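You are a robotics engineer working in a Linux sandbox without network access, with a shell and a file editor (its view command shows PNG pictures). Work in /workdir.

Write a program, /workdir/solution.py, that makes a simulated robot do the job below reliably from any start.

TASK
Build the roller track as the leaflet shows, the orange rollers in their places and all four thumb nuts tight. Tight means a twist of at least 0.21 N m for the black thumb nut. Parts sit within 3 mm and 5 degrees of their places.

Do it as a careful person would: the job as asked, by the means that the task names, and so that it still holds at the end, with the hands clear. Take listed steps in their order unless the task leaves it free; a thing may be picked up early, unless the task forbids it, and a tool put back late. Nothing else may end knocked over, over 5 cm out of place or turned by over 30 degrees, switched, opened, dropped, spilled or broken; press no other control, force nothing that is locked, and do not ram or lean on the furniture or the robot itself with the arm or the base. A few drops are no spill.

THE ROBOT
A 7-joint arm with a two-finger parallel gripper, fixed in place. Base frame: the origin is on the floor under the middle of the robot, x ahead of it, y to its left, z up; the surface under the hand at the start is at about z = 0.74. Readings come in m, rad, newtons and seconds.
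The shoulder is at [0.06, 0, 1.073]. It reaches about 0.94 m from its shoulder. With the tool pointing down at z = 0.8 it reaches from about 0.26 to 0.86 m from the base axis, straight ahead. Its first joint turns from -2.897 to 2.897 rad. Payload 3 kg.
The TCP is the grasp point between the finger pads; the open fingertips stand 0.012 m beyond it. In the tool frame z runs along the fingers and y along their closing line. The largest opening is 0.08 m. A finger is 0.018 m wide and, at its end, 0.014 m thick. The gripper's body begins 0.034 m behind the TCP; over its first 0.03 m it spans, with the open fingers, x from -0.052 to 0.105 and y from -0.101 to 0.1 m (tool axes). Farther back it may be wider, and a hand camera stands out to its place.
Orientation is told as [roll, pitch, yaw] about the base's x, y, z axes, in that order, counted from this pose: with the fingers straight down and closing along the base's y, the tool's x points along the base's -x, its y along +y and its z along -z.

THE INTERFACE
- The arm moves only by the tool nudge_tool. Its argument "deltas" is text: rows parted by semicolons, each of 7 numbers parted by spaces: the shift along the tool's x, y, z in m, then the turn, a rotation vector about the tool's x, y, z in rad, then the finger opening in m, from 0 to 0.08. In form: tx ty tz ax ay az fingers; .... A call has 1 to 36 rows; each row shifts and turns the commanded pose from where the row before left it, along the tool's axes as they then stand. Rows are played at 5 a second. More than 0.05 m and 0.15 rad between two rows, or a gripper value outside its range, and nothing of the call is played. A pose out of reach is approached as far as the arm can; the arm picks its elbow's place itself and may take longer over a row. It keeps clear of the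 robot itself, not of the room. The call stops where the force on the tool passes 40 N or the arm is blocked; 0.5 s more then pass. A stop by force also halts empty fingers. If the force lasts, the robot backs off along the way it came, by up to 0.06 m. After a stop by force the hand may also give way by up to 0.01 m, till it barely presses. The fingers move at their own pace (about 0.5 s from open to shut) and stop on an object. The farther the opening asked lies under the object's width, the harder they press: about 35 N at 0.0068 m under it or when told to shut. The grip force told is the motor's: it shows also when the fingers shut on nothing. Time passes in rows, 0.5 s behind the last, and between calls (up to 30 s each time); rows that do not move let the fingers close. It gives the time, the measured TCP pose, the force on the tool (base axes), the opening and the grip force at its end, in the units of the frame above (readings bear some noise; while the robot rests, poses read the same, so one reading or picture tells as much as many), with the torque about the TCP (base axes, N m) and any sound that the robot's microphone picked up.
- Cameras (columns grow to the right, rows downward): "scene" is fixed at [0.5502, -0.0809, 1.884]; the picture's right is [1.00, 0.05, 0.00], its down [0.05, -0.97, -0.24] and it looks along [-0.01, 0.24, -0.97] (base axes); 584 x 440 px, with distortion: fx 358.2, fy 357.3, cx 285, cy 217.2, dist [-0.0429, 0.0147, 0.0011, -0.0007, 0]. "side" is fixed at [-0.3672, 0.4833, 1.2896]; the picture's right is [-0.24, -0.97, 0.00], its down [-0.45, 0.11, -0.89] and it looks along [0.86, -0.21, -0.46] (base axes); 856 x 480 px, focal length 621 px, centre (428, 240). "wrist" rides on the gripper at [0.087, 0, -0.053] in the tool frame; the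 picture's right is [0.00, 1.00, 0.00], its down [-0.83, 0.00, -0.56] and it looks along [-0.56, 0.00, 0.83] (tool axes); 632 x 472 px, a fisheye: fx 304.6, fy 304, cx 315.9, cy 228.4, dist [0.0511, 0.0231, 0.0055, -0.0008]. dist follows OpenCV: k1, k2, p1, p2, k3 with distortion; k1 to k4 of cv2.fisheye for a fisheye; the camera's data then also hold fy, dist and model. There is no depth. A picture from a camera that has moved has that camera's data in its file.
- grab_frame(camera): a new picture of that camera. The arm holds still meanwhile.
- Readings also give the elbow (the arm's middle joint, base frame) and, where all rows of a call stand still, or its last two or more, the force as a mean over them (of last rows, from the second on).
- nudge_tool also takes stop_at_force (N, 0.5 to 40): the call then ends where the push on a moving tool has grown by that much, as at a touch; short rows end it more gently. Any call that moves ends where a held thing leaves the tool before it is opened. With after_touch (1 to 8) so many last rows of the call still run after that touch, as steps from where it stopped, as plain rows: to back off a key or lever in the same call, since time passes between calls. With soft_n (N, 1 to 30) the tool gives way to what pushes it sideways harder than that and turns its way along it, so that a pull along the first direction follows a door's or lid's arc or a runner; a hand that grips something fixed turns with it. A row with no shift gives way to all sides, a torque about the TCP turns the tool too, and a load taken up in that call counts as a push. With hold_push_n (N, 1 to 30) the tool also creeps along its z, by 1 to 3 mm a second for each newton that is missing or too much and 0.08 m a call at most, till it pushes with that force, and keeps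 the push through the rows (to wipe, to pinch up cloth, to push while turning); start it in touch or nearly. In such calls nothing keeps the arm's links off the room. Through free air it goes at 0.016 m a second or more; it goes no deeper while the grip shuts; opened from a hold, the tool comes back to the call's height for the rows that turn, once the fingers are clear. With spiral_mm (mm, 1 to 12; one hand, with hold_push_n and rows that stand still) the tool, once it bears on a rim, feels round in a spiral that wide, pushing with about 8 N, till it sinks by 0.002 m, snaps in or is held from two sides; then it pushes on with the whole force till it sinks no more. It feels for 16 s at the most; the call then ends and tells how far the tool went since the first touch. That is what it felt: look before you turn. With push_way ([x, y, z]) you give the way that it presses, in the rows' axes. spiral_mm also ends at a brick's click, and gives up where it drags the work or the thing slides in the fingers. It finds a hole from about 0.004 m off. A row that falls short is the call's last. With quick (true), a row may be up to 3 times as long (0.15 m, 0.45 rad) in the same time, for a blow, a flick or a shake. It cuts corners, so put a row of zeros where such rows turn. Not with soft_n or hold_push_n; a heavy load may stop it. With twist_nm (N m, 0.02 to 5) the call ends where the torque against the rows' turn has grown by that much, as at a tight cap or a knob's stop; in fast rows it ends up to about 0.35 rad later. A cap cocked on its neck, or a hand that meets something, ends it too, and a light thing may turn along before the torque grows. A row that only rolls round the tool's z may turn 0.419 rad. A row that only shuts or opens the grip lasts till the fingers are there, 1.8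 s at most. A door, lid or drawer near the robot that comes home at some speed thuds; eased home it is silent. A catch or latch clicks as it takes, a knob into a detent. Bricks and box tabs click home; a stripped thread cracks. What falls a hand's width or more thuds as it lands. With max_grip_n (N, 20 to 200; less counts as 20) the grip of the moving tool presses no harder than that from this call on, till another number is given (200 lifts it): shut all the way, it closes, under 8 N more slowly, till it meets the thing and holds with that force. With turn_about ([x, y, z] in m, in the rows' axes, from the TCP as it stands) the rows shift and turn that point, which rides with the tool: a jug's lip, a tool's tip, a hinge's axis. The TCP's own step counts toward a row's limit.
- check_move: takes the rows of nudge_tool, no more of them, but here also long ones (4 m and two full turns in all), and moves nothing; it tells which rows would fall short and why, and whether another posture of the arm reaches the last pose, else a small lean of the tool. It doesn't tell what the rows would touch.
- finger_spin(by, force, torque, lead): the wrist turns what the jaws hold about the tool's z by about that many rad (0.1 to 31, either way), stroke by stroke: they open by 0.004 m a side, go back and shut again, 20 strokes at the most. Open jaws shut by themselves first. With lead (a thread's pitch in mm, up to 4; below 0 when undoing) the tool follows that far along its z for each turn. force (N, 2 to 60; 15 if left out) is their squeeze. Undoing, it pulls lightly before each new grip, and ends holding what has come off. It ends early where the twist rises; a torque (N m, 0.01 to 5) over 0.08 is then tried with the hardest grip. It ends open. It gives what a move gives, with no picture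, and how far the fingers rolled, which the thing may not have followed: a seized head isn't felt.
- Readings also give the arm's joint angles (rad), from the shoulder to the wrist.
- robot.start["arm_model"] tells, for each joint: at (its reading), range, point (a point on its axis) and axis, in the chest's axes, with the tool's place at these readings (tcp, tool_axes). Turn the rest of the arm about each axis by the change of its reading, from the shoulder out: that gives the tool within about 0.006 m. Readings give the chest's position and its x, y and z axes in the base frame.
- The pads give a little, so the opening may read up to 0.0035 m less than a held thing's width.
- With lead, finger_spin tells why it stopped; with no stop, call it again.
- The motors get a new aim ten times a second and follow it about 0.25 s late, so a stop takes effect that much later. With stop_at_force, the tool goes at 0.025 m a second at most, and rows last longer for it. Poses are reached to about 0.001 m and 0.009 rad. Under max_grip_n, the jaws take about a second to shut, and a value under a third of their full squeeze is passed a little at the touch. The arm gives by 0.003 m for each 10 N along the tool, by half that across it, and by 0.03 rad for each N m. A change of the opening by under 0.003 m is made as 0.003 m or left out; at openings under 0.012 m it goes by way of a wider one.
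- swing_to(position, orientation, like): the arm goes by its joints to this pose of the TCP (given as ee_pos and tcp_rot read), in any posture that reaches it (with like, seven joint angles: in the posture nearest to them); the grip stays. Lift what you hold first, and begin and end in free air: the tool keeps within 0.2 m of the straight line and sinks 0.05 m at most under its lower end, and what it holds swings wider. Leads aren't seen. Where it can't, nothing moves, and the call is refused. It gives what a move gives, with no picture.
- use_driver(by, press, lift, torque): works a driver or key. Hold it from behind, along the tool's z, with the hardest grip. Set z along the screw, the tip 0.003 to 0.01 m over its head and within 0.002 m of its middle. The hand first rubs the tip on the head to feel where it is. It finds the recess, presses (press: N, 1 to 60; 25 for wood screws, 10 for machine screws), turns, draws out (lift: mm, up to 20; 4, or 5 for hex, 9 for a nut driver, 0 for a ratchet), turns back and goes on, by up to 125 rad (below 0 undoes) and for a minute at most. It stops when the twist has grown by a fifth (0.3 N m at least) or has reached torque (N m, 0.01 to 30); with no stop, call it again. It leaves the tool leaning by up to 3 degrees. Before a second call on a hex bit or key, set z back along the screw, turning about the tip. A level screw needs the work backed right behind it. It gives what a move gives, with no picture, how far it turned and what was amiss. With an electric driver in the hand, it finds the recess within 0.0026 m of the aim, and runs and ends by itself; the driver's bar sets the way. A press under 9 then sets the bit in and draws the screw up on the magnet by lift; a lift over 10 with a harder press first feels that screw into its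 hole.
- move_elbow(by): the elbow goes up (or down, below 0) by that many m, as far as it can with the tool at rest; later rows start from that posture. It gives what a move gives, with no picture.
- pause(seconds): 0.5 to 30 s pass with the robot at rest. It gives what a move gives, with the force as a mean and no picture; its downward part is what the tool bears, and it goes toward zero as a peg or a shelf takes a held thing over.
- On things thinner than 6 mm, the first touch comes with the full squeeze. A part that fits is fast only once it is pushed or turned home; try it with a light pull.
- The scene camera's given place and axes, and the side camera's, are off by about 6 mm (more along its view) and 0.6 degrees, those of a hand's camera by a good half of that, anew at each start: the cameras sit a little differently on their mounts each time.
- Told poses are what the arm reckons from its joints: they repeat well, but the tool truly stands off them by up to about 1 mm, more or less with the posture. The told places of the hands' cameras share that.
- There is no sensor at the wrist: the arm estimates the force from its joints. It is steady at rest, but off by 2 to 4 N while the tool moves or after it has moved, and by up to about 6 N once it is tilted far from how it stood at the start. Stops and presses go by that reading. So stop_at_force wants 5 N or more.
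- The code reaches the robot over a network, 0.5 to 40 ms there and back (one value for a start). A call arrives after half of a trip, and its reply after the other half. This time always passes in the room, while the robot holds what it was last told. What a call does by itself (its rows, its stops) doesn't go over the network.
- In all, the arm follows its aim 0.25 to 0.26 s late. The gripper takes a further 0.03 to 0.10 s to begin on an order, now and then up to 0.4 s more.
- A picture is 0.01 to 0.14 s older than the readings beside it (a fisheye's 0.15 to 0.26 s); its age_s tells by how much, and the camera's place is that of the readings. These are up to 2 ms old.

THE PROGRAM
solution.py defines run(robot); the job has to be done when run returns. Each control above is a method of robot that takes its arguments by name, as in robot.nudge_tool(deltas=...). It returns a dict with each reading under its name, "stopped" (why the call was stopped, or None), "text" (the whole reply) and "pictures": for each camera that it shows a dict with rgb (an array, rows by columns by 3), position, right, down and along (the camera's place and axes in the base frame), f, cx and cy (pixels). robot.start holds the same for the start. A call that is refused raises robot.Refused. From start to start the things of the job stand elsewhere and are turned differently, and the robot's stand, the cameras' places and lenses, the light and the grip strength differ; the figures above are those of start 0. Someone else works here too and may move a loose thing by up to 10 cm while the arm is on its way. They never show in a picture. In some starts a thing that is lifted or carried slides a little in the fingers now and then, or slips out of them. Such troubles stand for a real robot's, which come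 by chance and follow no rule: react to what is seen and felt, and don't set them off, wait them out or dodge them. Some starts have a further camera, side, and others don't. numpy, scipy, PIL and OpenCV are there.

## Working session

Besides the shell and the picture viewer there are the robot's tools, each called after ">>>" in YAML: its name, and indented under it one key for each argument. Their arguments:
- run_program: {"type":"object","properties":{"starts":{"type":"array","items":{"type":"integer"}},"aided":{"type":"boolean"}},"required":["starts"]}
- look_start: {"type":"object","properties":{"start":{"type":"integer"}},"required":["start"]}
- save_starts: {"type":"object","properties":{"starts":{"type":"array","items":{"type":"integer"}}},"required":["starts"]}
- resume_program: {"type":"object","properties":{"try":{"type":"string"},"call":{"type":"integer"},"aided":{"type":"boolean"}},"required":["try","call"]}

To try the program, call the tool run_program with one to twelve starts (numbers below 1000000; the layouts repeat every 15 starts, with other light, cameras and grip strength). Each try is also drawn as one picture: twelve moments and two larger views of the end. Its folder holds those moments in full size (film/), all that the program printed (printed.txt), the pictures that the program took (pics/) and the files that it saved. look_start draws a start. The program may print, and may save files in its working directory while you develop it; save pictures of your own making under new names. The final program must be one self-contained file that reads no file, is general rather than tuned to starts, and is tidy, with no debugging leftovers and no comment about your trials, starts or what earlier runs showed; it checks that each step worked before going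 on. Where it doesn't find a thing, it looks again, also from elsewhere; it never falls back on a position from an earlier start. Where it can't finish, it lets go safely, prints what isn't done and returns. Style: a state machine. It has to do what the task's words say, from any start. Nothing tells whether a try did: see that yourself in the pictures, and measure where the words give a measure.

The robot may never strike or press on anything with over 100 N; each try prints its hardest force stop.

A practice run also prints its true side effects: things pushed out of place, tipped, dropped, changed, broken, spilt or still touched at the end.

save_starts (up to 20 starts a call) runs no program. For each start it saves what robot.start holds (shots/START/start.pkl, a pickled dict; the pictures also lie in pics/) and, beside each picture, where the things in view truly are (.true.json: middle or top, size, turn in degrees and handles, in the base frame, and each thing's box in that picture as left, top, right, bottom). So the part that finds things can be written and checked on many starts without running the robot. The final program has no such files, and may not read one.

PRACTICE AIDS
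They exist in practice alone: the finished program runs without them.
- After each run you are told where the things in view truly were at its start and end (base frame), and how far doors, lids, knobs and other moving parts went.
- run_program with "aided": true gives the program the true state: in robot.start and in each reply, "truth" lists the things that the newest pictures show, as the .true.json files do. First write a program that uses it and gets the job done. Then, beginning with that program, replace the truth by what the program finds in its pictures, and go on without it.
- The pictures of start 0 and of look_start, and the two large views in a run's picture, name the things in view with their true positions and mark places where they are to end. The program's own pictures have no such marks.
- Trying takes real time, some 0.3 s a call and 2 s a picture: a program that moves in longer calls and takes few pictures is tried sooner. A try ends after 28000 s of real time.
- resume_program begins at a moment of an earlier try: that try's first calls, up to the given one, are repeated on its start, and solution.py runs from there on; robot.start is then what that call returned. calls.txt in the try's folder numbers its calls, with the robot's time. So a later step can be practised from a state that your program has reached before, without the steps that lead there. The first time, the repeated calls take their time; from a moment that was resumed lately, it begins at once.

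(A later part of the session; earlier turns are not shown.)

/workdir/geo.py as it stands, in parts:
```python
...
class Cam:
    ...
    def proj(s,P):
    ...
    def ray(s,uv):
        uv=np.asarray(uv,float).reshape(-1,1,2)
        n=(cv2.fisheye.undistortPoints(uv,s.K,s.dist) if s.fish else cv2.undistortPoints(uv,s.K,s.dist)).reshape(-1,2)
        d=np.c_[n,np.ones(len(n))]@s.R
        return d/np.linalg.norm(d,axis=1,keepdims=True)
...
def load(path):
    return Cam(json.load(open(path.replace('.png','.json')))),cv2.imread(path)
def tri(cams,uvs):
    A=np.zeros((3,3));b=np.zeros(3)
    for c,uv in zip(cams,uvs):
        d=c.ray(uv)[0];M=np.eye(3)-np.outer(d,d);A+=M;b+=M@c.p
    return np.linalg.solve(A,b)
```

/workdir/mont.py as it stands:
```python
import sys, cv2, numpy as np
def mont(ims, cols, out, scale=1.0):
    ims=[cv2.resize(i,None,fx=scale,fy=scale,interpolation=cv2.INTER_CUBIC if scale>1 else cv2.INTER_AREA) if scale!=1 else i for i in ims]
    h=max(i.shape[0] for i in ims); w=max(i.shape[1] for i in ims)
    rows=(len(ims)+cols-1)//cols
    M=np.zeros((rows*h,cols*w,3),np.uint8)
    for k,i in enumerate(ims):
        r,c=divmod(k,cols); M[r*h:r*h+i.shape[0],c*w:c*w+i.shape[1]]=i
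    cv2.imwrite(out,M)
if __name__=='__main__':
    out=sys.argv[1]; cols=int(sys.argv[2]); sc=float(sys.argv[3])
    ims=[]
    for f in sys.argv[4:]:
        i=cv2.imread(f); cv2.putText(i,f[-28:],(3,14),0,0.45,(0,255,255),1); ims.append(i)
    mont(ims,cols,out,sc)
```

>>> run_program:
  starts: [0]

```text
start 0: the program ran to its end; ended at 103 s after 85 calls; force stops 0; side effects: none; picture: runs/005_start0/film.png
truly, at the start (base frame, m): track frame middle [0.593, 0.303, 0.789], turned -42.0 degrees; grey track roller middle [0.248, 0.436, 0.766], turned 46.0 degrees; grey track roller middle [0.31, 0.499, 0.766], turned 46.0 degrees; grey track roller middle [0.341, 0.53, 0.766], turned 46.0 degrees; grey track roller middle [0.402, 0.593, 0.766], turned 46.0 degrees; orange brake roller middle [0.279, 0.468, 0.766], turned 46.0 degrees; grey track roller middle [0.433, 0.625, 0.766], turned 46.0 degrees; orange brake roller middle [0.372, 0.562, 0.766], turned 46.0 degrees; axle keeper middle [0.757, 0.104, 0.757], turned 28.0 degrees; yellow guide rail middle [0.804, 0.016, 0.76], turned 28.0 degrees; axle keeper middle [0.781, 0.06, 0.757], turned 28.0 degrees; yellow guide rail middle [0.828, -0.028, 0.76], turned 28.0 degrees; red end stop middle [0.852, -0.075, 0.784], turned 28.0 degrees; white spacer middle [0.483, 0.067, 0.751], turned -81.0 degrees; white spacer middle [0.479, 0.196, 0.749], turned -43.0 degrees; white spacer middle [0.55, 0.136, 0.751], turned 137.0 degrees
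truly, at the end (base frame, m): track frame middle [0.593, 0.303, 0.789], turned -42.0 degrees; grey track roller middle [0.248, 0.436, 0.766], turned 46.0 degrees; grey track roller middle [0.31, 0.499, 0.766], turned 46.0 degrees; grey track roller middle [0.341, 0.53, 0.766], turned 46.0 degrees; grey track roller middle [0.402, 0.593, 0.766], turned 46.0 degrees; orange brake roller middle [0.279, 0.468, 0.766], turned 46.0 degrees; grey track roller middle [0.433, 0.625, 0.766], turned 46.0 degrees; orange brake roller middle [0.372, 0.562, 0.766], turned 46.0 degrees; axle keeper middle [0.757, 0.104, 0.757], turned 28.0 degrees; yellow guide rail middle [0.804, 0.016, 0.76], turned 28.0 degrees; axle keeper middle [0.781, 0.06, 0.757], turned 28.0 degrees; yellow guide rail middle [0.828, -0.028, 0.76], turned 28.0 degrees; red end stop middle [0.852, -0.075, 0.784], turned 28.0 degrees; white spacer middle [0.483, 0.067, 0.751], turned -81.0 degrees; white spacer middle [0.479, 0.196, 0.749], turned -43.0 degrees; white spacer middle [0.55, 0.136, 0.751], turned 137.0 degrees
.2] [0.431, 0.293, -0.155, 2.278, 0.361, 0.422, -0.867]
   cam [ 0.0869 -0.0003 -0.0535] [ 1.000e-03  1.000e+00 -6.000e-04 -8.270e-01  5.000e-04 -5.622e-01
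 -5.622e-01  1.100e-03  8.270e-01] 0.206
shot 82.6 [-0.6 -0.6  0.5] [ 0.001 -0.005  0.005] [-1.1, -2.1, 0.2] [0.668, 0.288, -0.162, 1.936, 0.056, 0.92, -0.363]
   cam [ 0.0866 -0.0002 -0.0533] [-3.000e-04  1.000e+00  1.200e-03 -8.275e-01  4.000e-04 -5.614e-01
 -5.614e-01 -1.200e-03  8.275e-01] 0.203
shot 85.2 [-1.8  0.8  0.1] [ 0.003  0.008 -0.004] [-0.7, -0.5, 0.4] [0.611, 0.389, -0.319, 2.231, -0.155, 0.984, -0.435]
   cam [ 0.0867 -0.0004 -0.0529] [ 0.      1.      0.002  -0.8263  0.0011 -0.5632 -0.5632 -0.0016  0.8263] 0.21
shot 87.6 [0.7 0.3 0.2] [ 0.    -0.004 -0.004] [-0.8, -1.1, 0.3] [0.201, 0.148, 0.159, 2.752, 0.831, 0.091, -1.3]
   cam [ 0.0868 -0.0005 -0.0535] [ 1.300e-03  1.000e+00  7.000e-04 -8.274e-01  1.400e-03 -5.617e-01
 -5.617e-01  1.000e-04  8.274e-01] 0.221
shot 90.1 [-0.7  0.7 -1.1] [-0.001  0.001  0.007] [-2.0, -0.3, -0.3] [0.546, 0.29, -0.03, 1.93, 0.01, 0.923, -0.333]
   cam [ 0.0868 -0.0006 -0.0535] [ 5.000e-04  1.000e+00  2.000e-04 -8.266e-01  5.000e-04 -5.627e-01
 -5.627e-01  1.000e-04  8.266e-01] 0.228
shot 92.6 [-0.9 -0.7  0.2] [ 0.004 -0.004 -0.   ] [-1.8, -0.2, -0.7] [0.216, 0.845, -0.188, 1.073, 0.024, 1.504, -0.421]
   cam [ 0.0866 -0.0003 -0.0533] [-1.000e-04  1.000e+00  1.100e-03 -8.270e-01  6.000e-04 -5.622e-01
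 -5.622e-01 -1.000e-03  8.270e-01] 0.225
shot 94.4 [-0.6  0.2  0.3] [-0.003  0.002 -0.001] [1.0, -0.1, -0.6] [0.23, 0.744, -0.234, 1.52, 0.026, 1.168, -0.466]
   cam [ 0.0866 -0.0007 -0.0535] [ 4.000e-04  1.000e+00  1.200e-03 -8.275e-01  9.000e-04 -5.614e-01
 -5.614e-01 -8.000e-04  8.275e-01] 0.233
shot 97.1 [1.1 0.  0. ] [ 0.002  0.002 -0.002] [-0.3, -0.9, 0.0] [0.525, 0.291, -0.01, 1.925, 0.007, 0.927, -0.325]
   cam [ 0.0869 -0.0002 -0.0531] [ 1.200e-03  1.000e+00  1.000e-03 -8.267e-01  1.600e-03 -5.626e-01
 -5.626e-01 -1.000e-04  8.267e-01] 0.217
shot 99.8 [ 0.4 -0.6 -0.7] [-0.003  0.     0.003] [-1.2, 0.2, 0.2] [0.927, 0.731, 0.15, 1.417, 0.045, 1.583, 0.251]
   cam [ 0.0867 -0.0002 -0.0533] [ 2.000e-04  1.000e+00  1.300e-03 -8.271e-01  8.000e-04 -5.621e-01
 -5.621e-01 -9.000e-04  8.271e-01] 0.214
shot 103.4 [-0.7  0.1  0.3] [ 0.001 -0.005 -0.004] [-1.0, -1.4, -0.7] [0.553, 0.389, 0.361, 2.25, -0.272, 0.539, -1.246]
   cam [ 0.0869  0.0002 -0.0533] [ 1.200e-03  1.000e+00 -7.000e-04 -8.276e-01  6.000e-04 -5.613e-01
 -5.613e-01  1.200e-03  8.276e-01] 0.211
```

```bash
cd /workdir; head -42 runs/005_start0/printed.txt | cut -c1-150; grep -E "^shot|cam" runs/005_start0/printed.txt | cut -c1-130 | head -16; ls runs/005_start0/pics/*.png | xargs -n1 basename | tr '\n' ' '
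```

```text
go [0.593 0.303 0.98 ] err [0.4 0.2 0.5] [0.    0.006 0.   ] None [-1.8, -0.2, -0.3] 0.0799 [0.51, 0.29, 0.007, 1.923, 0.002, 0.932, -0.323] []
still 2.9 [-0.4 -0.2  0.4] [ 0.001 -0.003 -0.001] [-1.1, -0.6, -0.3] [0.511, 0.284, 0.007, 1.934, -0.002, 0.92, -0.318]
still 3.8 [-0.3 -0.2  0.6] [ 0.001 -0.003 -0.001] [-1.0, -0.8, -0.2] [0.511, 0.284, 0.007, 1.934, -0.002, 0.92, -0.318]
pause 5.3 [-0.3 -0.2  0.5] [ 0.002 -0.004 -0.002] [-1.0, -0.6, -0.3] [0.511, 0.284, 0.007, 1.934, -0.002, 0.92, -0.318]
corr 6.2 [ 0.6 -0.2 -0.3] [0.002 0.005 0.   ] [-1.2, -0.8, 0.4] [0.508, 0.293, 0.007, 1.923, 0.002, 0.93, -0.323]
corr 7.2 [-0.3 -0.1  0.4] [-0.007 -0.003 -0.002] [-1.2, -1.2, -0.2] [0.513, 0.286, 0.005, 1.93, -0.012, 0.925, -0.311]
corr 8.1 [-0.6 -0.2 -0.3] [ 0.002 -0.004 -0.002] [-0.7, -0.7, 0.9] [0.51, 0.286, 0.007, 1.934, -0.002, 0.918, -0.318]
corr 9.0 [ 0.8  0.8 -0.5] [ 0.002  0.005 -0.002] [-0.6, -0.7, 0.3] [0.51, 0.293, 0.009, 1.922, 0.002, 0.93, -0.321]
step 9.9 [ 0.7  0.8 -0.6] [ 0.001  0.006 -0.002] [-0.6, -0.9, 0.4] [0.51, 0.293, 0.009, 1.922, 0.002, 0.93, -0.321]
step 10.8 [ 0.9 -0.2 -0.4] [ 0.001  0.006 -0.002] [-0.8, -0.9, 0.4] [0.508, 0.293, 0.007, 1.923, 0.002, 0.93, -0.323]
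step 11.7 [-0.2 -0.2 -0.5] [ 0.001  0.006 -0.002] [-0.2, -1.0, 0.5] [0.508, 0.29, 0.009, 1.927, 0.002, 0.929, -0.321]
step 12.7 [-0.1 -0.2 -0.4] [ 0.001  0.006 -0.002] [0.0, -1.0, 0.5] [0.508, 0.29, 0.009, 1.927, 0.002, 0.929, -0.321]
step 13.6 [-0.1 -0.2 -0.4] [ 0.001  0.006 -0.002] [-0.2, -1.2, 0.7] [0.508, 0.29, 0.009, 1.927, 0.002, 0.929, -0.321]
go [0.4926 0.1915 0.88  ] err [-1.  -0.4  0.6] [ 0.003  0.004 -0.002] None [-0.1, -0.7, 0.6] 0.0799 [0.438, 0.117, -0.019, 2.494, 0.014, 0.532, -0.431
still 15.8 [-0.8 -0.1  0.6] [ 0.001  0.006 -0.002] [0.2, -0.6, 0.4] [0.438, 0.119, -0.021, 2.491, 0.01, 0.538, -0.429]
still 16.7 [-0.7 -0.   0.7] [ 0.001  0.006 -0.002] [0.0, -0.7, 0.5] [0.438, 0.119, -0.021, 2.491, 0.01, 0.538, -0.429]
pause 18.2 [-0.7 -0.   0.7] [ 0.001  0.006 -0.002] [0.1, -0.5, 0.5] [0.438, 0.119, -0.021, 2.491, 0.01, 0.538, -0.429]
corr 19.1 [ 0.2  0.1 -0.5] [ 0.001 -0.003 -0.002] [-0.9, -0.3, 0.5] [0.438, 0.122, -0.021, 2.494, 0.005, 0.524, -0.424]
corr 20.1 [0.1 0.1 0.8] [ 0.001 -0.003 -0.002] [-0.5, -0.5, -0.1] [0.438, 0.119, -0.021, 2.494, 0.005, 0.525, -0.424]
corr 21.0 [-0.2  0.1 -0.2] [ 0.001 -0.003 -0.002] [-0.5, -0.4, 0.1] [0.438, 0.12, -0.021, 2.494, 0.005, 0.524, -0.424]
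corr 21.9 [-0.1  0.2 -0.2] [-0.008  0.005  0.   ] [-0.8, -0.4, -0.4] [0.442, 0.124, -0.023, 2.485, -0.003, 0.541, -0.415]
step 22.8 [-0.1  0.2 -0.2] [-0.008  0.005 -0.002] [-1.0, -0.5, -0.3] [0.442, 0.124, -0.023, 2.485, -0.003, 0.539, -0.415]
step 23.7 [ 0.2 -0.8 -0.4] [-0.008  0.005 -0.002] [-0.5, 0.1, -0.1] [0.44, 0.124, -0.023, 2.487, -0.003, 0.539, -0.417]
step 24.6 [-0.7 -0.7 -0.2] [-0.008  0.005  0.   ] [-0.6, -0.2, -0.4] [0.44, 0.12, -0.023, 2.489, -0.003, 0.539, -0.415]
step 25.6 [-0.7 -0.7 -0.2] [-0.008  0.005 -0.002] [-0.6, -0.1, -0.4] [0.44, 0.122, -0.023, 2.489, -0.003, 0.539, -0.415]
step 26.5 [-0.7 -0.7 -0.2] [-0.008  0.005 -0.002] [-0.5, 0.0, -0.6] [0.44, 0.12, -0.023, 2.489, -0.003, 0.539, -0.415]
go [0.4815 0.4034 0.88  ] err [ 0.9 -1.   0. ] [ 0.004 -0.003 -0.004] None [-0.2, -1.2, 0.6] 0.0799 [0.88, 0.375, -0.12, 2.101, 0.072, 0.663, 1.45] []
still 30.3 [ 0.6 -0.7  0.2] [ 0.004 -0.003 -0.004] [-0.2, -0.8, 0.2] [0.88, 0.375, -0.119, 2.101, 0.072, 0.663, 1.45]
still 31.2 [ 0.6 -0.7  0.2] [ 0.004 -0.003 -0.004] [-0.4, -0.7, 0.6] [0.88, 0.375, -0.119, 2.101, 0.072, 0.663, 1.45]
pause 32.7 [ 0.6 -0.7  0.2] [ 0.004 -0.003 -0.004] [-0.5, -0.8, 0.5] [0.88, 0.375, -0.119, 2.101, 0.072, 0.663, 1.45]
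corr 33.6 [ 0.8 -0.1  0.1] [ 0.002  0.005 -0.005] [0.0, -0.7, 0.4] [0.876, 0.379, -0.115, 2.094, 0.079, 0.675, 1.445]
corr 34.6 [-0.4  0.1  0.1] [-0.006 -0.004  0.004] [0.3, -0.2, 0.7] [0.885, 0.377, -0.12, 2.098, 0.061, 0.672, 1.454]
corr 35.5 [-0.3 -0.1  0.2] [ 0.004 -0.003  0.004] [0.0, 0.0, 0.4] [0.88, 0.374, -0.117, 2.103, 0.07, 0.663, 1.445]
corr 36.4 [0.4 0.1 0.1] [ 0.002  0.005 -0.004] [-0.7, -0.4, 0.2] [0.876, 0.379, -0.115, 2.094, 0.077, 0.674, 1.445]
step 37.3 [0.3 0.2 0.3] [ 0.002  0.005 -0.004] [-0.8, -0.2, 0.3] [0.876, 0.377, -0.115, 2.094, 0.077, 0.674, 1.445]
step 38.2 [0.3 0.2 0.2] [ 0.002  0.005 -0.004] [-0.7, -0.3, 0.3] [0.876, 0.379, -0.115, 2.094, 0.077, 0.674, 1.445]
step 39.1 [-0.7 -0.1  0.3] [ 0.003  0.004 -0.013] [-0.4, -0.5, -0.2] [0.88, 0.375, -0.117, 2.098, 0.079, 0.672, 1.456]
step 40.1 [-0.9  1.2  0.3] [ 0.003  0.004 -0.013] [-0.1, -0.9, -0.4] [0.88, 0.377, -0.117, 2.096, 0.077, 0.674, 1.457]
step 41.0 [-0.8  1.2  0.4] [ 0.003  0.004 -0.013] [-0.1, -0.8, -0.1] [0.88, 0.377, -0.117, 2.096, 0.077, 0.674, 1.457]
shot 44.5 [-0.7 -0.2 -0.3] [-0.004  0.003  0.   ] [-1.8, -0.3, 1.3] [0.487, 0.288, 0.031, 1.929, -0.012, 0.929, -0.312]
   cam [ 0.087  -0.0003 -0.0533] [-5.000e-04  1.000e+00  6.000e-04 -8.268e-01 -1.000e-04 -5.625e-01
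 -5.625e-01 -7.000e-04  8.268e-01] 0.207
shot 44.5 [-0.7 -0.2 -0.3] [-0.004  0.003  0.   ] [-1.8, -0.3, 1.3] [0.487, 0.288, 0.031, 1.929, -0.012, 0.929, -0.312]
   cam [ 0.087  -0.0003 -0.0533] [-5.000e-04  1.000e+00  6.000e-04 -8.268e-01 -1.000e-04 -5.625e-01
shot 48.0 [ 1.   0.1 -0.2] [0.003 0.002 0.002] [-0.4, -0.2, 0.1] [0.639, 0.293, -0.131, 1.925, 0.052, 0.925, 1.213]
   cam [ 0.0861 -0.0002 -0.053 ] [ 0.000e+00  1.000e+00 -7.000e-04 -8.267e-01 -4.000e-04 -5.627e-01
shot 50.6 [-0.1  0.7 -0.2] [-0.001 -0.005 -0.003] [-1.6, 0.9, -0.4] [0.988, 0.325, -0.504, 1.929, 0.19, 0.93, 2.07]
   cam [ 0.0861  0.0002 -0.0531] [ 1.000e-03  1.000e+00 -1.000e-03 -8.269e-01  2.000e-04 -5.624e-01
shot 55.4 [-0.1  0.1 -0.4] [0.001 0.001 0.001] [-1.5, 0.2, -0.2] [0.651, 0.291, -0.143, 1.929, 0.052, 0.925, -0.36]
   cam [ 0.0868 -0.0005 -0.053 ] [ 1.500e-03  1.000e+00  1.600e-03 -8.268e-01  2.200e-03 -5.625e-01
shot 58.9 [ 0.   0.5 -0.4] [-0.006 -0.002 -0.003] [-0.6, 0.3, 0.1] [0.501, 0.291, 0.019, 1.927, -0.014, 0.925, -1.878]
   cam [ 0.0871  0.0001 -0.053 ] [ 4.000e-04  1.000e+00  1.000e-04 -8.270e-01  3.000e-04 -5.621e-01
shot 61.5 [-0.7 -0.8  0.2] [0.002 0.    0.003] [-1.2, -0.3, 0.0] [0.377, 0.288, 0.148, 1.934, -0.052, 0.923, -2.805]
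   cam [ 0.0868  0.0005 -0.0533] [ 8.000e-04  1.000e+00 -1.600e-03 -8.278e-01 -2.000e-04 -5.610e-01
shot 64.0 [ 0.7 -0.1  0.3] [ 0.003  0.    -0.002] [-0.3, -1.2, 0.7] [0.51, 0.288, 0.007, 1.929, 0.0, 0.923, -1.892]
   cam [ 0.0869  0.0004 -0.0533] [ 4.000e-04  1.000e+00  6.000e-04 -8.274e-01  6.000e-04 -5.615e-01
shot 67.5 [0.  0.1 0.3] [0.001 0.001 0.001] [-1.3, -0.6, 1.1] [0.691, 0.909, -0.202, 0.878, -0.019, 1.939, -0.323]
   cam [ 0.0867 -0.0002 -0.0532] [ 1.000e-04  1.000e+00  2.000e-03 -8.269e-01  1.200e-03 -5.623e-01
000_scene.png 000_side.png 000_wrist.png 048_wrist.png 051_wrist.png 053_wrist.png 056_wrist.png 058_wrist.png 061_wrist.png 063_wrist.png 066_wrist.png 068_wrist.png 070_wrist.png 073_wrist.png 075_wrist.png 077_wrist.png 080_wrist.png 082_wrist.png 084_wrist.png 087_wrist.png 089_wrist.png 092_wrist.png 094_wrist.png 096_wrist.png 099_wrist.png 101_wrist.png 
```

```bash
cd /workdir
python3 -c "
import cv2
from mont import mont
ims=[cv2.convertScaleAbs(cv2.imread(f'runs/005_start0/pics/{n:03d}_wrist.png'),alpha=1.7) for n in (66,68,77,80,82,87,89,96,101)]
mont(ims,3,'v/a.png')
"
```

```text
(no output)
```

View /workdir/v/a.png

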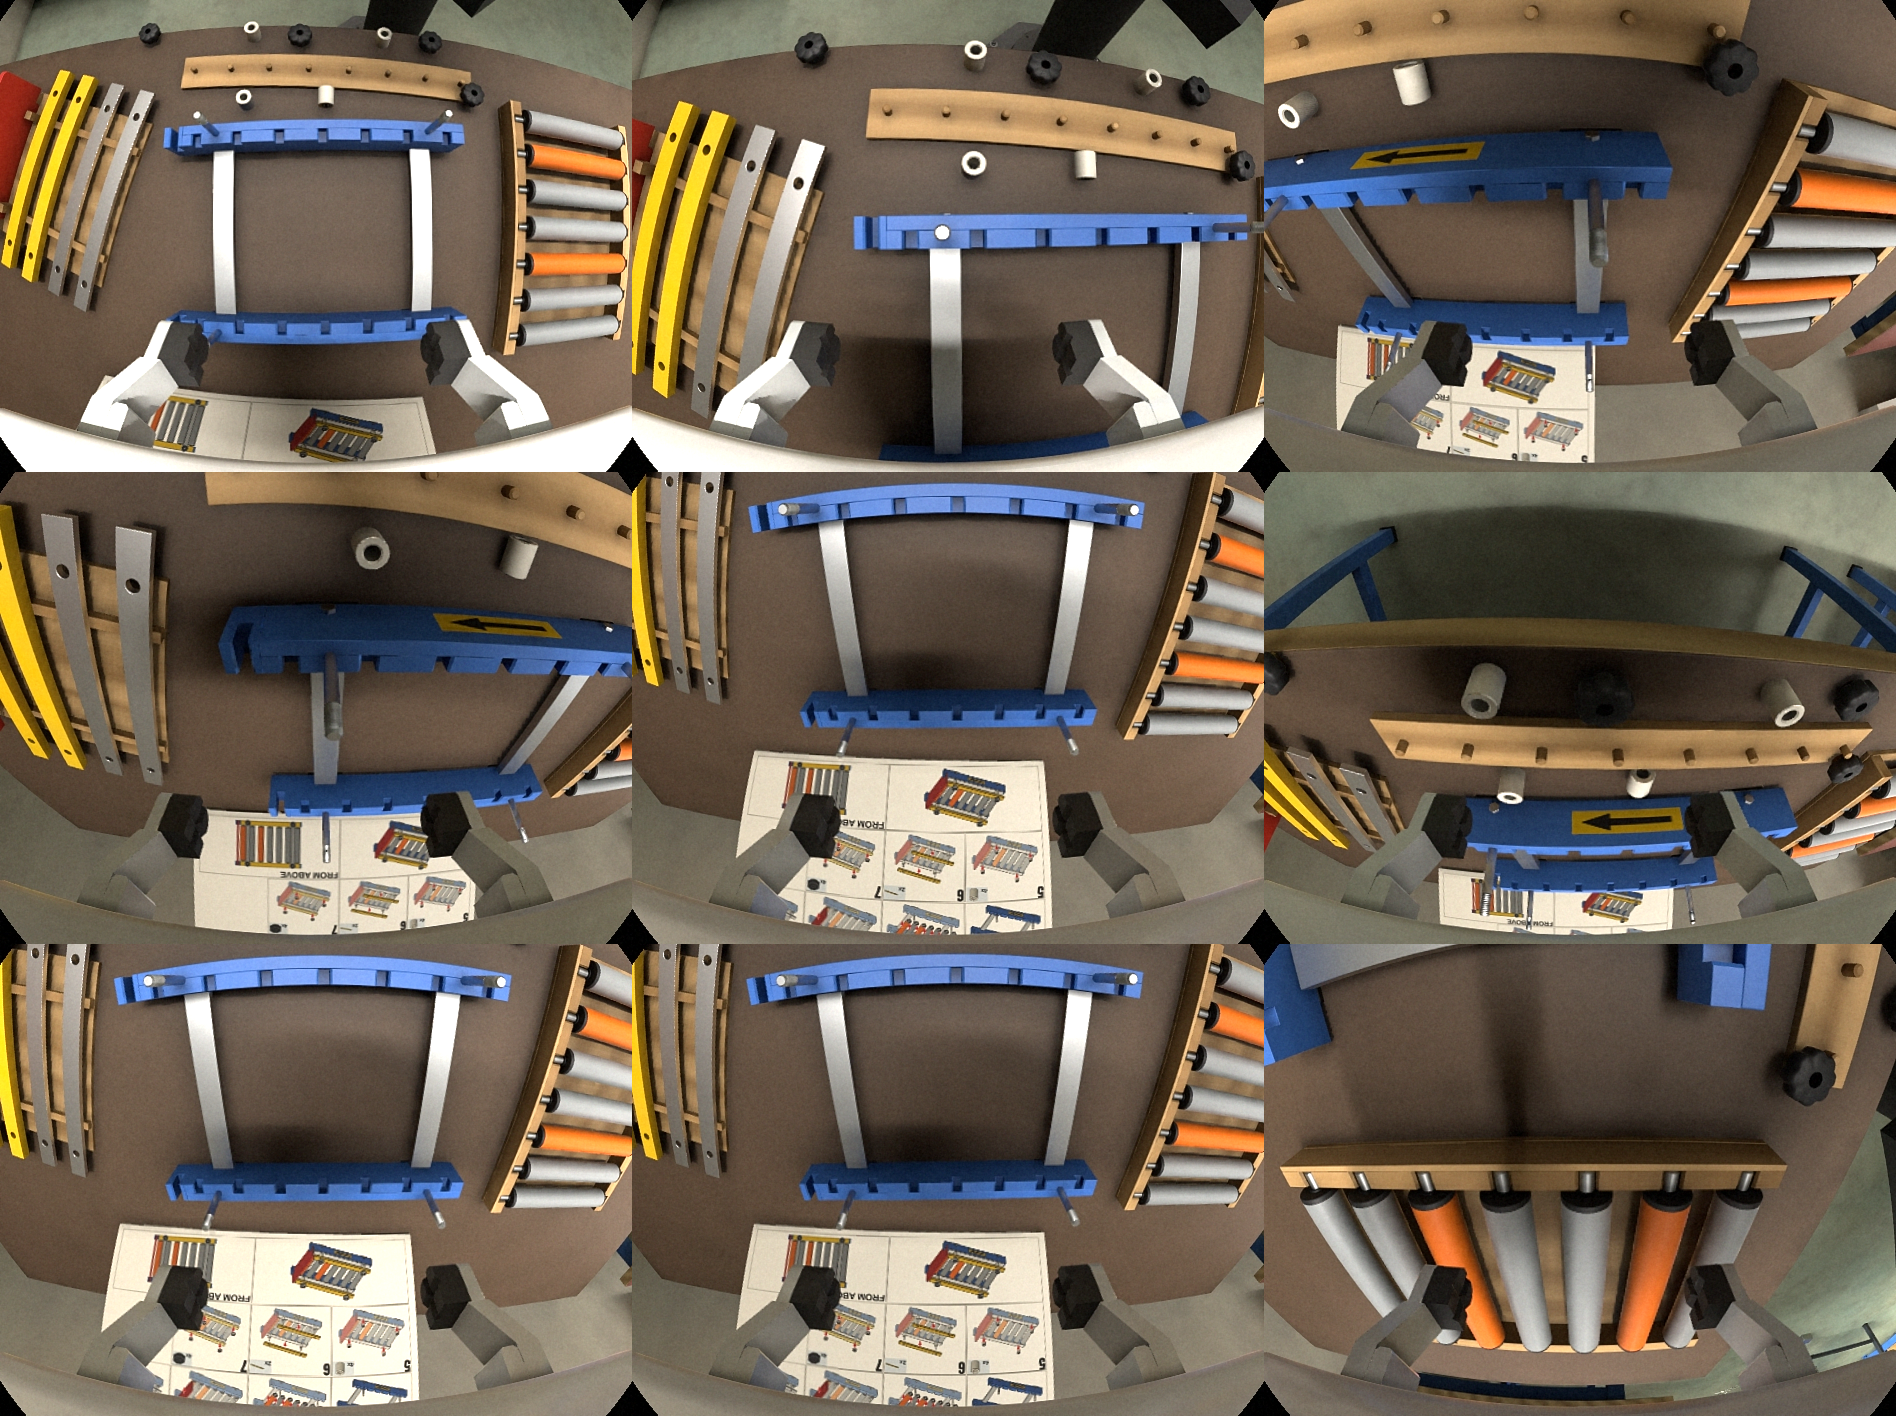

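```bash
cd /workdir; cat > ba.py <<'E'
from geo import *
import glob,sys,copy,pickle
from scipy.optimize import least_squares
def mount(c,x):
    d=copy.copy(c); d.p=c.p+c.R.T@x[:3]; d.R=Rot.from_rotvec(x[3:6]).as_matrix().T@c.R; return d
if __name__=='__main__':
    fs=sorted(glob.glob('runs/005_start0/pics/*_wrist.png'))[1:]+sorted(glob.glob('runs/003_start0/pics/*_wrist.png'))[1:]
    sift=cv2.SIFT_create(contrastThreshold=0.02)
    V=[]
    for f in fs:
        c,im=load(f); g=cv2.cvtColor(im,cv2.COLOR_BGR2GRAY); g=cv2.convertScaleAbs(g,alpha=1.6)
        m=np.full(g.shape,255,np.uint8); m[315:,70:215]=0; m[315:,415:560]=0; m[405:]=0
        k,d=sift.detectAndCompute(g,m); uv=np.array([p.pt for p in k])-0.25
        V.append((c,c.ray(uv)@c.R.T,d))
    bf=cv2.BFMatcher(); M=[]
    for i in range(len(V)):
        for j in range(i):
            if np.linalg.norm(V[i][0].p-V[j][0].p)<0.04: continue
            mm=[(a.queryIdx,a.trainIdx) for a,b in bf.knnMatch(V[i][2],V[j][2],k=2) if a.distance<0.7*b.distance]
            if len(mm)>3: mm=np.array(mm); M.append((i,j,V[i][1][mm[:,0]],V[j][1][mm[:,1]]))
    def res(x):
        C=[mount(v[0],x) for v in V]; r=[]
        for i,j,a,b in M:
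            a=a@C[i].R;b=b@C[j].R;t=C[j].p-C[i].p
            n1=np.cross(t,a);n2=np.cross(t,b)
            r.append(300*np.sum(n1*b,1)/np.sqrt((n1**2).sum(1)+(n2**2).sum(1)))
        return np.concatenate(r)
    x=np.zeros(6)
    for sc in (2,1,0.5):
        s=least_squares(res,x,loss='cauchy',f_scale=sc,x_scale=1e-3);x=s.x
        r=res(x);print(np.round(x*1e3,2),len(r),np.median(abs(r)),(abs(r)<1).mean())
    np.save('mount0.npy',x)
E
python3 ba.py
cat > ortho.py <<'E'
from geo import *
from ba import mount
def ortho(f,org,ex,ey,xr,yr,res,x=None,gain=1.7,grid=0.01):
    c,im=load(f)
    if x is not None: c=mount(c,x)
    xs=np.arange(xr[0],xr[1],res);ys=np.arange(yr[1],yr[0],-res)
    X,Y=np.meshgrid(xs,ys); P=np.array(org)+X[...,None]*np.array(ex)+Y[...,None]*np.array(ey)
    m=c.proj(P).astype(np.float32); o=cv2.convertScaleAbs(cv2.remap(im,m[...,0],m[...,1],cv2.INTER_CUBIC),alpha=gain)
    for g in np.arange(np.ceil(xr[0]/grid),xr[1]/grid):
        for h in np.arange(np.ceil(yr[0]/grid),yr[1]/grid):
            cv2.circle(o,(int(round((g*grid-xr[0])/res)),int(round((yr[1]-h*grid)/res))),1 if (g%5 or h%5) else 2,(0,255,0) if (g%5 or h%5) else (0,0,255),-1)
    return o
E
python3 -c "
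from ortho import *
from mont import mont
x=np.load('mount0.npy');a=np.radians(-42);ex=[np.cos(a),np.sin(a),0];ey=[-np.sin(a),np.cos(a),0]
P='runs/005_start0/pics/%03d_wrist.png'
ims=[ortho(P%n,[0.593,0.303,0.78],ex,ey,(-.17,.17),(-.125,-.08),0.0002,x) for n in (66,68,73,82,80)]+[ortho(P%n,[0.593,0.303,0.78],ex,ey,(-.17,.17),(.08,.125),0.0002,x) for n in (70,75)]
mont(ims,1,'v/a.png')
"
```

```text
[ 0.06 -2.54 -1.13 -0.56  3.19  6.96] 25252 9.536628800661958 0.29688737525740533
[ 0.32 -2.78 -1.02 -1.1   2.48  7.12] 25252 9.53654385430939 0.29653096784413113
[ 0.55 -2.96 -0.99 -1.51  1.81  7.2 ] 25252 9.543816920939026 0.29637256454934263
```

View /workdir/v/a.png

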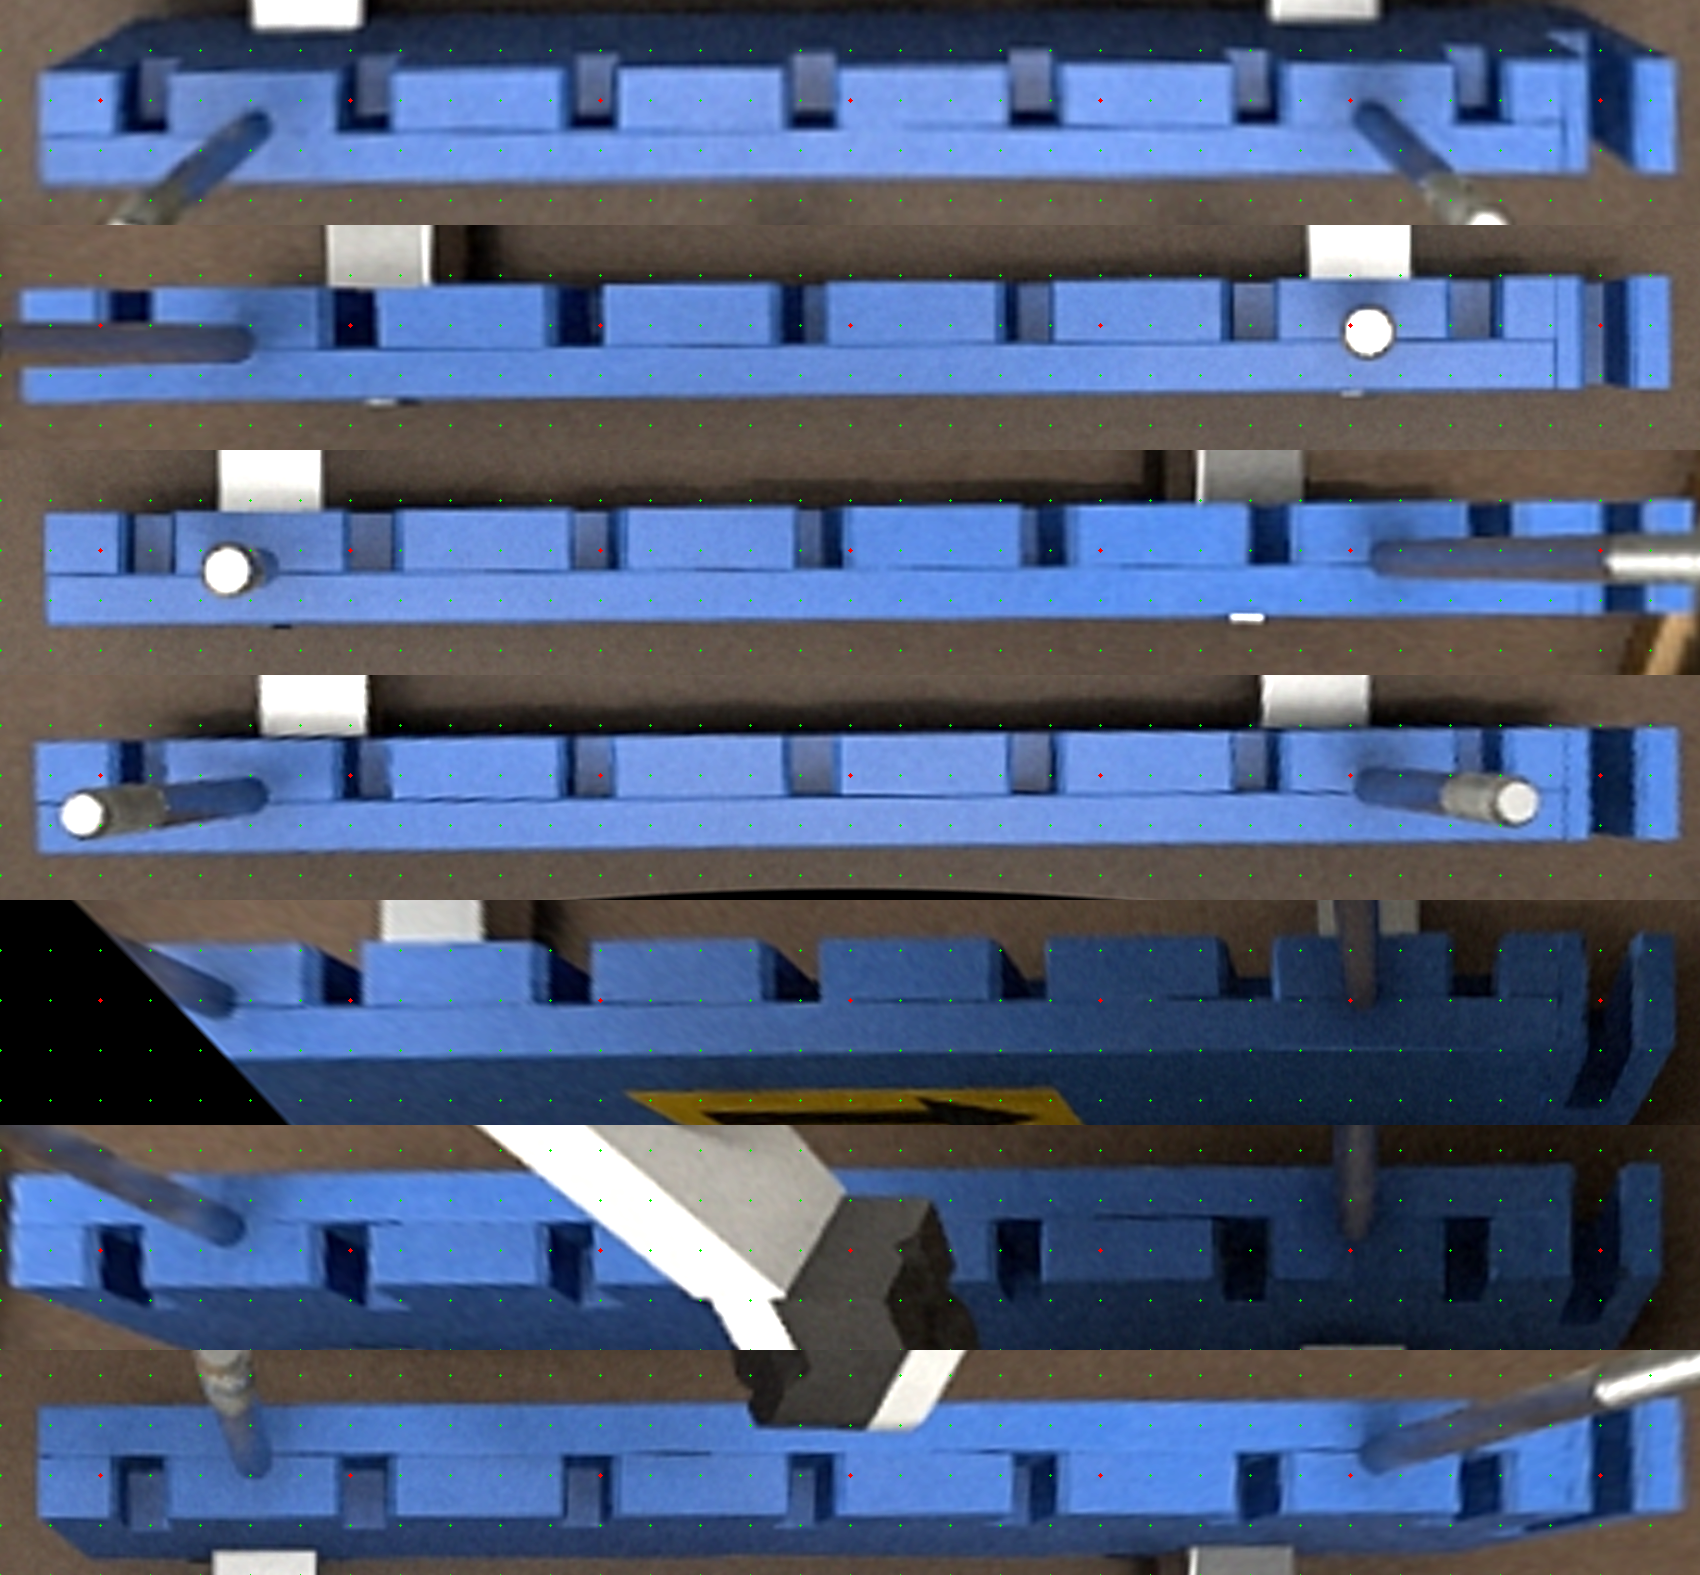

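```bash
cd /workdir; cat > fitdim.py <<'E'
from geo import *
from ba import mount
import glob,sys
from scipy.optimize import least_squares
from scipy.ndimage import map_coordinates
names='L0 L1 yi yo h n0 nw yb s0 s1 pitch'.split()
D0=np.array([-.161,.161,.090,.112,.044,-.008,.0095,.102,.1445,.153,.044])
def model(D):
    L0,L1,yi,yo,h,n0,nw,yb,s0,s1,pitch=D
    S=[] # A,B,inward,kind,n
    for s in (-1,1):
        S.append(([L0,s*yo,h],[s0,s*yo,h],[0,-s,-1],0,60))
        S.append(([L0,s*yo,0],[L1,s*yo,0],[0,-s,1],0,60))
        S.append(([L0,s*yi,0],[L1,s*yi,0],[0,s,1],0,60))
        xs=[L0]+[n0+k*pitch+t*nw/2 for k in range(-3,4) for t in(-1,1)]+[s0]
        for a,b in zip(xs[::2],xs[1::2]): S.append(([a,s*yi,h],[b,s*yi,h],[0,s,-1],0,5))
        for x,t in((L0,1),(L1,-1)):
            for z,u in((0,1),(h,-1)): S.append(([x,s*yi,z],[x,s*yo,z],[t,0,u],0,6))
            for y,u in((yi,1),(yo,-1)): S.append(([x,s*y,0],[x,s*y,h],[t,s*u,0],0,10))
        for k in range(-3,4):
            for t in(-1,1): S.append(([n0+k*pitch+t*nw/2,s*yi,h],[n0+k*pitch+t*nw/2,s*yb,h],[t,0,0],1,3))
            S.append(([n0+k*pitch-nw/2,s*yb,h],[n0+k*pitch+nw/2,s*yb,h],[0,s,0],1,2))
        S.append(([s0,s*yi,h],[s0,s*yo,h],[-1,0,0],1,6));S.append(([s1,s*yi,h],[s1,s*yo,h],[1,0,0],1,6))
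    P=[];T=[];I=[];K=[]
    for A,B,i,k,n in S:
        A=np.array(A);B=np.array(B);t=(np.arange(n)+1)/(n+1)
        P.append(A+t[:,None]*(B-A));T+=[(B-A)/np.linalg.norm(B-A)]*n;I+=[i]*n;K+=[k]*n
    boxes=[([L0,yi,0],[L1,yo,h]),([L0,-yo,0],[L1,-yi,h])]
    return np.concatenate(P),np.array(T),np.array(I,float),np.array(K),boxes
def hits(o,P,boxes,tmax):
    d=P-o;out=np.zeros(len(P),bool)
    for lo,hi in boxes:
        with np.errstate(all='ignore'):
            a=(np.array(lo)-o)/d;b=(np.array(hi)-o)/d
        t0=np.minimum(a,b).max(1);t1=np.maximum(a,b).min(1);out|=(t0<t1)&(t0<tmax)
    return out
def world(q,P):
    c,s=np.cos(q[3]),np.sin(q[3]);return P@np.array([[c,s,0],[-s,c,0],[0,0,1]])+q[:3]
def measure(c,ch,q,D,r):
    P,T,I,K,boxes=model(D);o=world([0,0,0,-q[3]],c.p-q[:3])
    v=P-o;N=np.cross(v,T);N/=np.linalg.norm(N,axis=1,keepdims=True);N*=-np.sign((N*I).sum(1))[:,None]
    dist=np.linalg.norm(v,axis=1,keepdims=True)
    sil=~hits(o,P+N*0.0002,boxes,9)&~hits(o,P+N*dist*0.01,boxes,9)
    ok=np.where(K==0,sil,(v*I).sum(1)>0.25*abs(v[:,2]))
    u=c.proj(world(q,P));t=c.proj(world(q,P+T*1e-3))-u;t/=np.linalg.norm(t,axis=1,keepdims=True)
    n=t[:,::-1]*[1,-1];n*=np.sign(((c.proj(world(q,P+N*1e-3))-u)*n).sum(1))[:,None]
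    ok&=(u[:,0]>8)&(u[:,0]<624)&(u[:,1]>8)&(u[:,1]<410)&~((u[:,1]>315)&(abs(abs(u[:,0]-316)-170)<75))
    s=np.arange(-r-1,r+1.01,0.25);X=u[:,None]+s[None,:,None]*n[:,None]
    pr=np.where((K==0)[:,None],map_coordinates(ch[0],[X[...,1],X[...,0]],order=1),map_coordinates(ch[1],[X[...,1],X[...,0]],order=1))
    g=pr[:,:-6]-pr[:,6:];sg=s[3:-3];k=g[:,1:-1].argmax(1)+1;i=np.arange(len(k))
    a,b,cc=g[i,k-1],g[i,k],g[i,k+1];d=sg[k]+0.25*0.5*(a-cc)/np.minimum(a-2*b+cc,-1e-6)
    ok&=(b>6)&(b>=a)&(b>=cc)
    return np.where(ok)[0],(u+d[:,None]*n)[ok],n[ok]
if __name__=='__main__':
    fs=['runs/005_start0/pics/%03d_wrist.png'%n for n in(48,51,53,56,58,61,63,66,68,70,73,75,77,80,82)]+['runs/003_start0/pics/%03d_wrist.png'%n for n in(2,15,18,20,22,24,27)]
    V=[]
    for f in fs:
        c,im=load(f);im=cv2.GaussianBlur(im.astype(np.float32),(0,0),0.7);V.append((c,(im[...,0]-im[...,2],im[...,0])))
    nv=len(V);x=np.r_[np.load('mount0.npy'),0.593,0.303,0.74,np.radians(-41.7),D0,np.zeros(nv*3)]
    def cam(x,i):
        c=mount(V[i][0],x[:6]);c.p=c.p+x[21+3*i:24+3*i];return c
    for r in (6,4,2.5,2):
        M=[measure(cam(x,i),V[i][1],x[6:10],x[10:21],r) for i in range(nv)]
        def res(x,sep=False):
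            W=world(x[6:10],model(x[10:21])[0])
            R=[((cam(x,i).proj(W[k])-u)*n).sum(1) for i,(k,u,n) in enumerate(M)]
            return R if sep else np.concatenate(R+[x[21:]/0.002,[(x[10]+x[11])*1e4]])
        x=least_squares(res,x,loss='soft_l1',f_scale=0.3,x_scale=1e-3,max_nfev=12).x
        print(np.round(x[:6]*1e3,2),np.round(x[6:10],4),dict(zip(names,np.round(x[10:21]*1e3,2).tolist())))
    for f,R,d in zip(fs,res(x,True),x[21:].reshape(-1,3)): print(f[-13:],len(R),round(np.median(abs(R)),2),np.round(d*1e3,2))
    np.save('fit0.npy',x)
E
python3 fitdim.py
```

```text
[ 1.15 -2.98 -0.58 -0.51 -0.21  8.47] [ 0.5933  0.303   0.7428 -0.7269] {'L0': -160.81, 'L1': 161.55, 'yi': 92.18, 'yo': 114.13, 'h': 40.87, 'n0': -8.75, 'nw': 8.67, 'yb': 104.19, 's0': 144.05, 's1': 153.29, 'pitch': 43.91}
[ 1.17 -2.89 -0.6  -0.33 -0.3   8.63] [ 0.5936  0.3028  0.7429 -0.7271] {'L0': -161.15, 'L1': 161.17, 'yi': 92.21, 'yo': 114.12, 'h': 40.95, 'n0': -9.18, 'nw': 8.59, 'yb': 104.18, 's0': 144.98, 's1': 152.82, 'pitch': 43.92}
[ 1.25 -2.28 -1.64 -0.16 -0.7   9.66] [ 0.5938  0.3028  0.7441 -0.7282] {'L0': -161.14, 'L1': 161.14, 'yi': 92.18, 'yo': 114.1, 'h': 40.96, 'n0': -9.16, 'nw': 8.56, 'yb': 104.16, 's0': 145.24, 's1': 152.83, 'pitch': 43.91}
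[ 1.23 -2.27 -1.65 -0.12 -0.63  9.55] [ 0.5938  0.3028  0.7441 -0.728 ] {'L0': -161.14, 'L1': 161.14, 'yi': 92.18, 'yo': 114.1, 'h': 40.96, 'n0': -9.14, 'nw': 8.56, 'yb': 104.17, 's0': 145.18, 's1': 152.84, 'pitch': 43.91}
048_wrist.png 348 0.12 [ 0.62  0.2  -0.04]
051_wrist.png 282 0.12 [ 0.6  -0.19 -0.13]
053_wrist.png 270 0.18 [ 0.19 -0.12 -0.28]
056_wrist.png 346 0.13 [ 0.34  0.03 -0.02]
058_wrist.png 276 0.11 [-0.17  0.27 -0.19]
061_wrist.png 275 0.18 [-0.15  0.11  0.03]
063_wrist.png 272 0.13 [ 0.02  0.23 -0.26]
066_wrist.png 293 0.14 [-0.09  0.08 -0.17]
068_wrist.png 131 0.18 [-0.69 -0.29  0.62]
070_wrist.png 274 0.16 [0.36 0.16 0.37]
073_wrist.png 130 0.19 [-0.21 -0.42  0.02]
075_wrist.png 321 0.23 [1.31 0.44 0.02]
077_wrist.png 233 0.15 [ 0.25 -0.35  0.36]
080_wrist.png 240 0.15 [-0.84 -0.24  0.22]
082_wrist.png 347 0.13 [ 0.39 -0.01 -0.11]
002_wrist.png 316 0.17 [-0.57  1.14 -1.26]
015_wrist.png 256 0.15 [-0.6   0.57  1.12]
018_wrist.png 182 0.24 [0.79 0.33 0.37]
020_wrist.png 244 0.45 [-0.78 -0.71 -0.88]
022_wrist.png 212 0.19 [-1.22 -0.43 -0.65]
024_wrist.png 170 0.32 [ 3.06  0.14 -0.13]
027_wrist.png 139 0.24 [-0.7  -0.89  1.6 ]
```

```bash
cd /workdir
python3 -c "
from ortho import *
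from mont import mont
X=np.load('fit0.npy');x=X[:6];a=X[9];ex=np.array([np.cos(a),np.sin(a),0]);ey=np.array([-np.sin(a),np.cos(a),0]);ez=np.array([0,0,1.])
P='runs/005_start0/pics/%03d_wrist.png'
o=np.array([X[6],X[7],0]);R=0.0001;w=(-.02,.02)
ims=[ortho(P%68,o+ex*.101-ey*.103+ez*.839,ex,ey,w,w,R,x,1.2,.005),ortho(P%73,o-ex*.119-ey*.103+ez*.839,ex,ey,w,w,R,x,1.2,.005),ortho(P%82,o-ex*.119-ey*.103+ez*.839,ex,ey,w,w,R,x,1.2,.005),ortho(P%68,o+ex*.145-ey*.103+ez*.785,ex,ey,w,w,R,x,1.5,.005)]
ims+=[ortho(P%80,o+ex*.101-ey*.103+ez*.825,ex,ez,w,w,R,x,2.5,.005),ortho(P%87,o+ex*.101-ey*.103+ez*.825,ex,ez,w,w,R,x,2.5,.005),ortho(P%80,o+ex*.145-ey*.114+ez*.77,ex,ez,w,w,R,x,2.5,.005),ortho(P%87,o+ex*.1-ey*.114+ez*.755,ex,ez,w,w,R,x,2.5,.005)]
ims+=[ortho(P%84,[.483,.067,.762],ex,ey,w,w,R,x,1.3,.005)]
c,_=load(P%84);c2,_=load(P%77);c3,_=load(P%101)
n=tri([mount(c2,x),mount(c3,x)],[(471,70),(551,135)]);print(n)
ims+=[ortho(P%k,n,ex,ey,w,w,R,x,3,.005) for k in (77,101)]
ims+=[ortho(P%101,[.341,.53,.766]+.1*np.array([np.sin(.8),-np.cos(.8),0]),[np.sin(.8),-np.cos(.8),0],[np.cos(.8),np.sin(.8),0],w,w,R,x,1.5,.005)]
mont(ims,4,'v/a.png')
a=np.radians(28);ex=np.array([np.cos(a),np.sin(a),0]);ey=np.array([-np.sin(a),np.cos(a),0])
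mont([ortho(P%92,[.781,.06,.76],ex,ey,(-.16,.16),(-.015,.065),.0002,x,1.3),ortho(P%94,[.781,.06,.76],ex,ey,(-.16,.16),(-.015,.015),.0002,x,1.3),ortho(P%94,[.804,.016,.766],ex,ey,(-.16,.16),(-.015,.015),.0002,x,1.3)],1,'v/b.png')
i=cv2.imread('v/b.png');cv2.imwrite('v/b.png',np.r_[i[:550],i[800:950]])
"
```

```text
[0.34039214 0.30835873 0.76563961]
```

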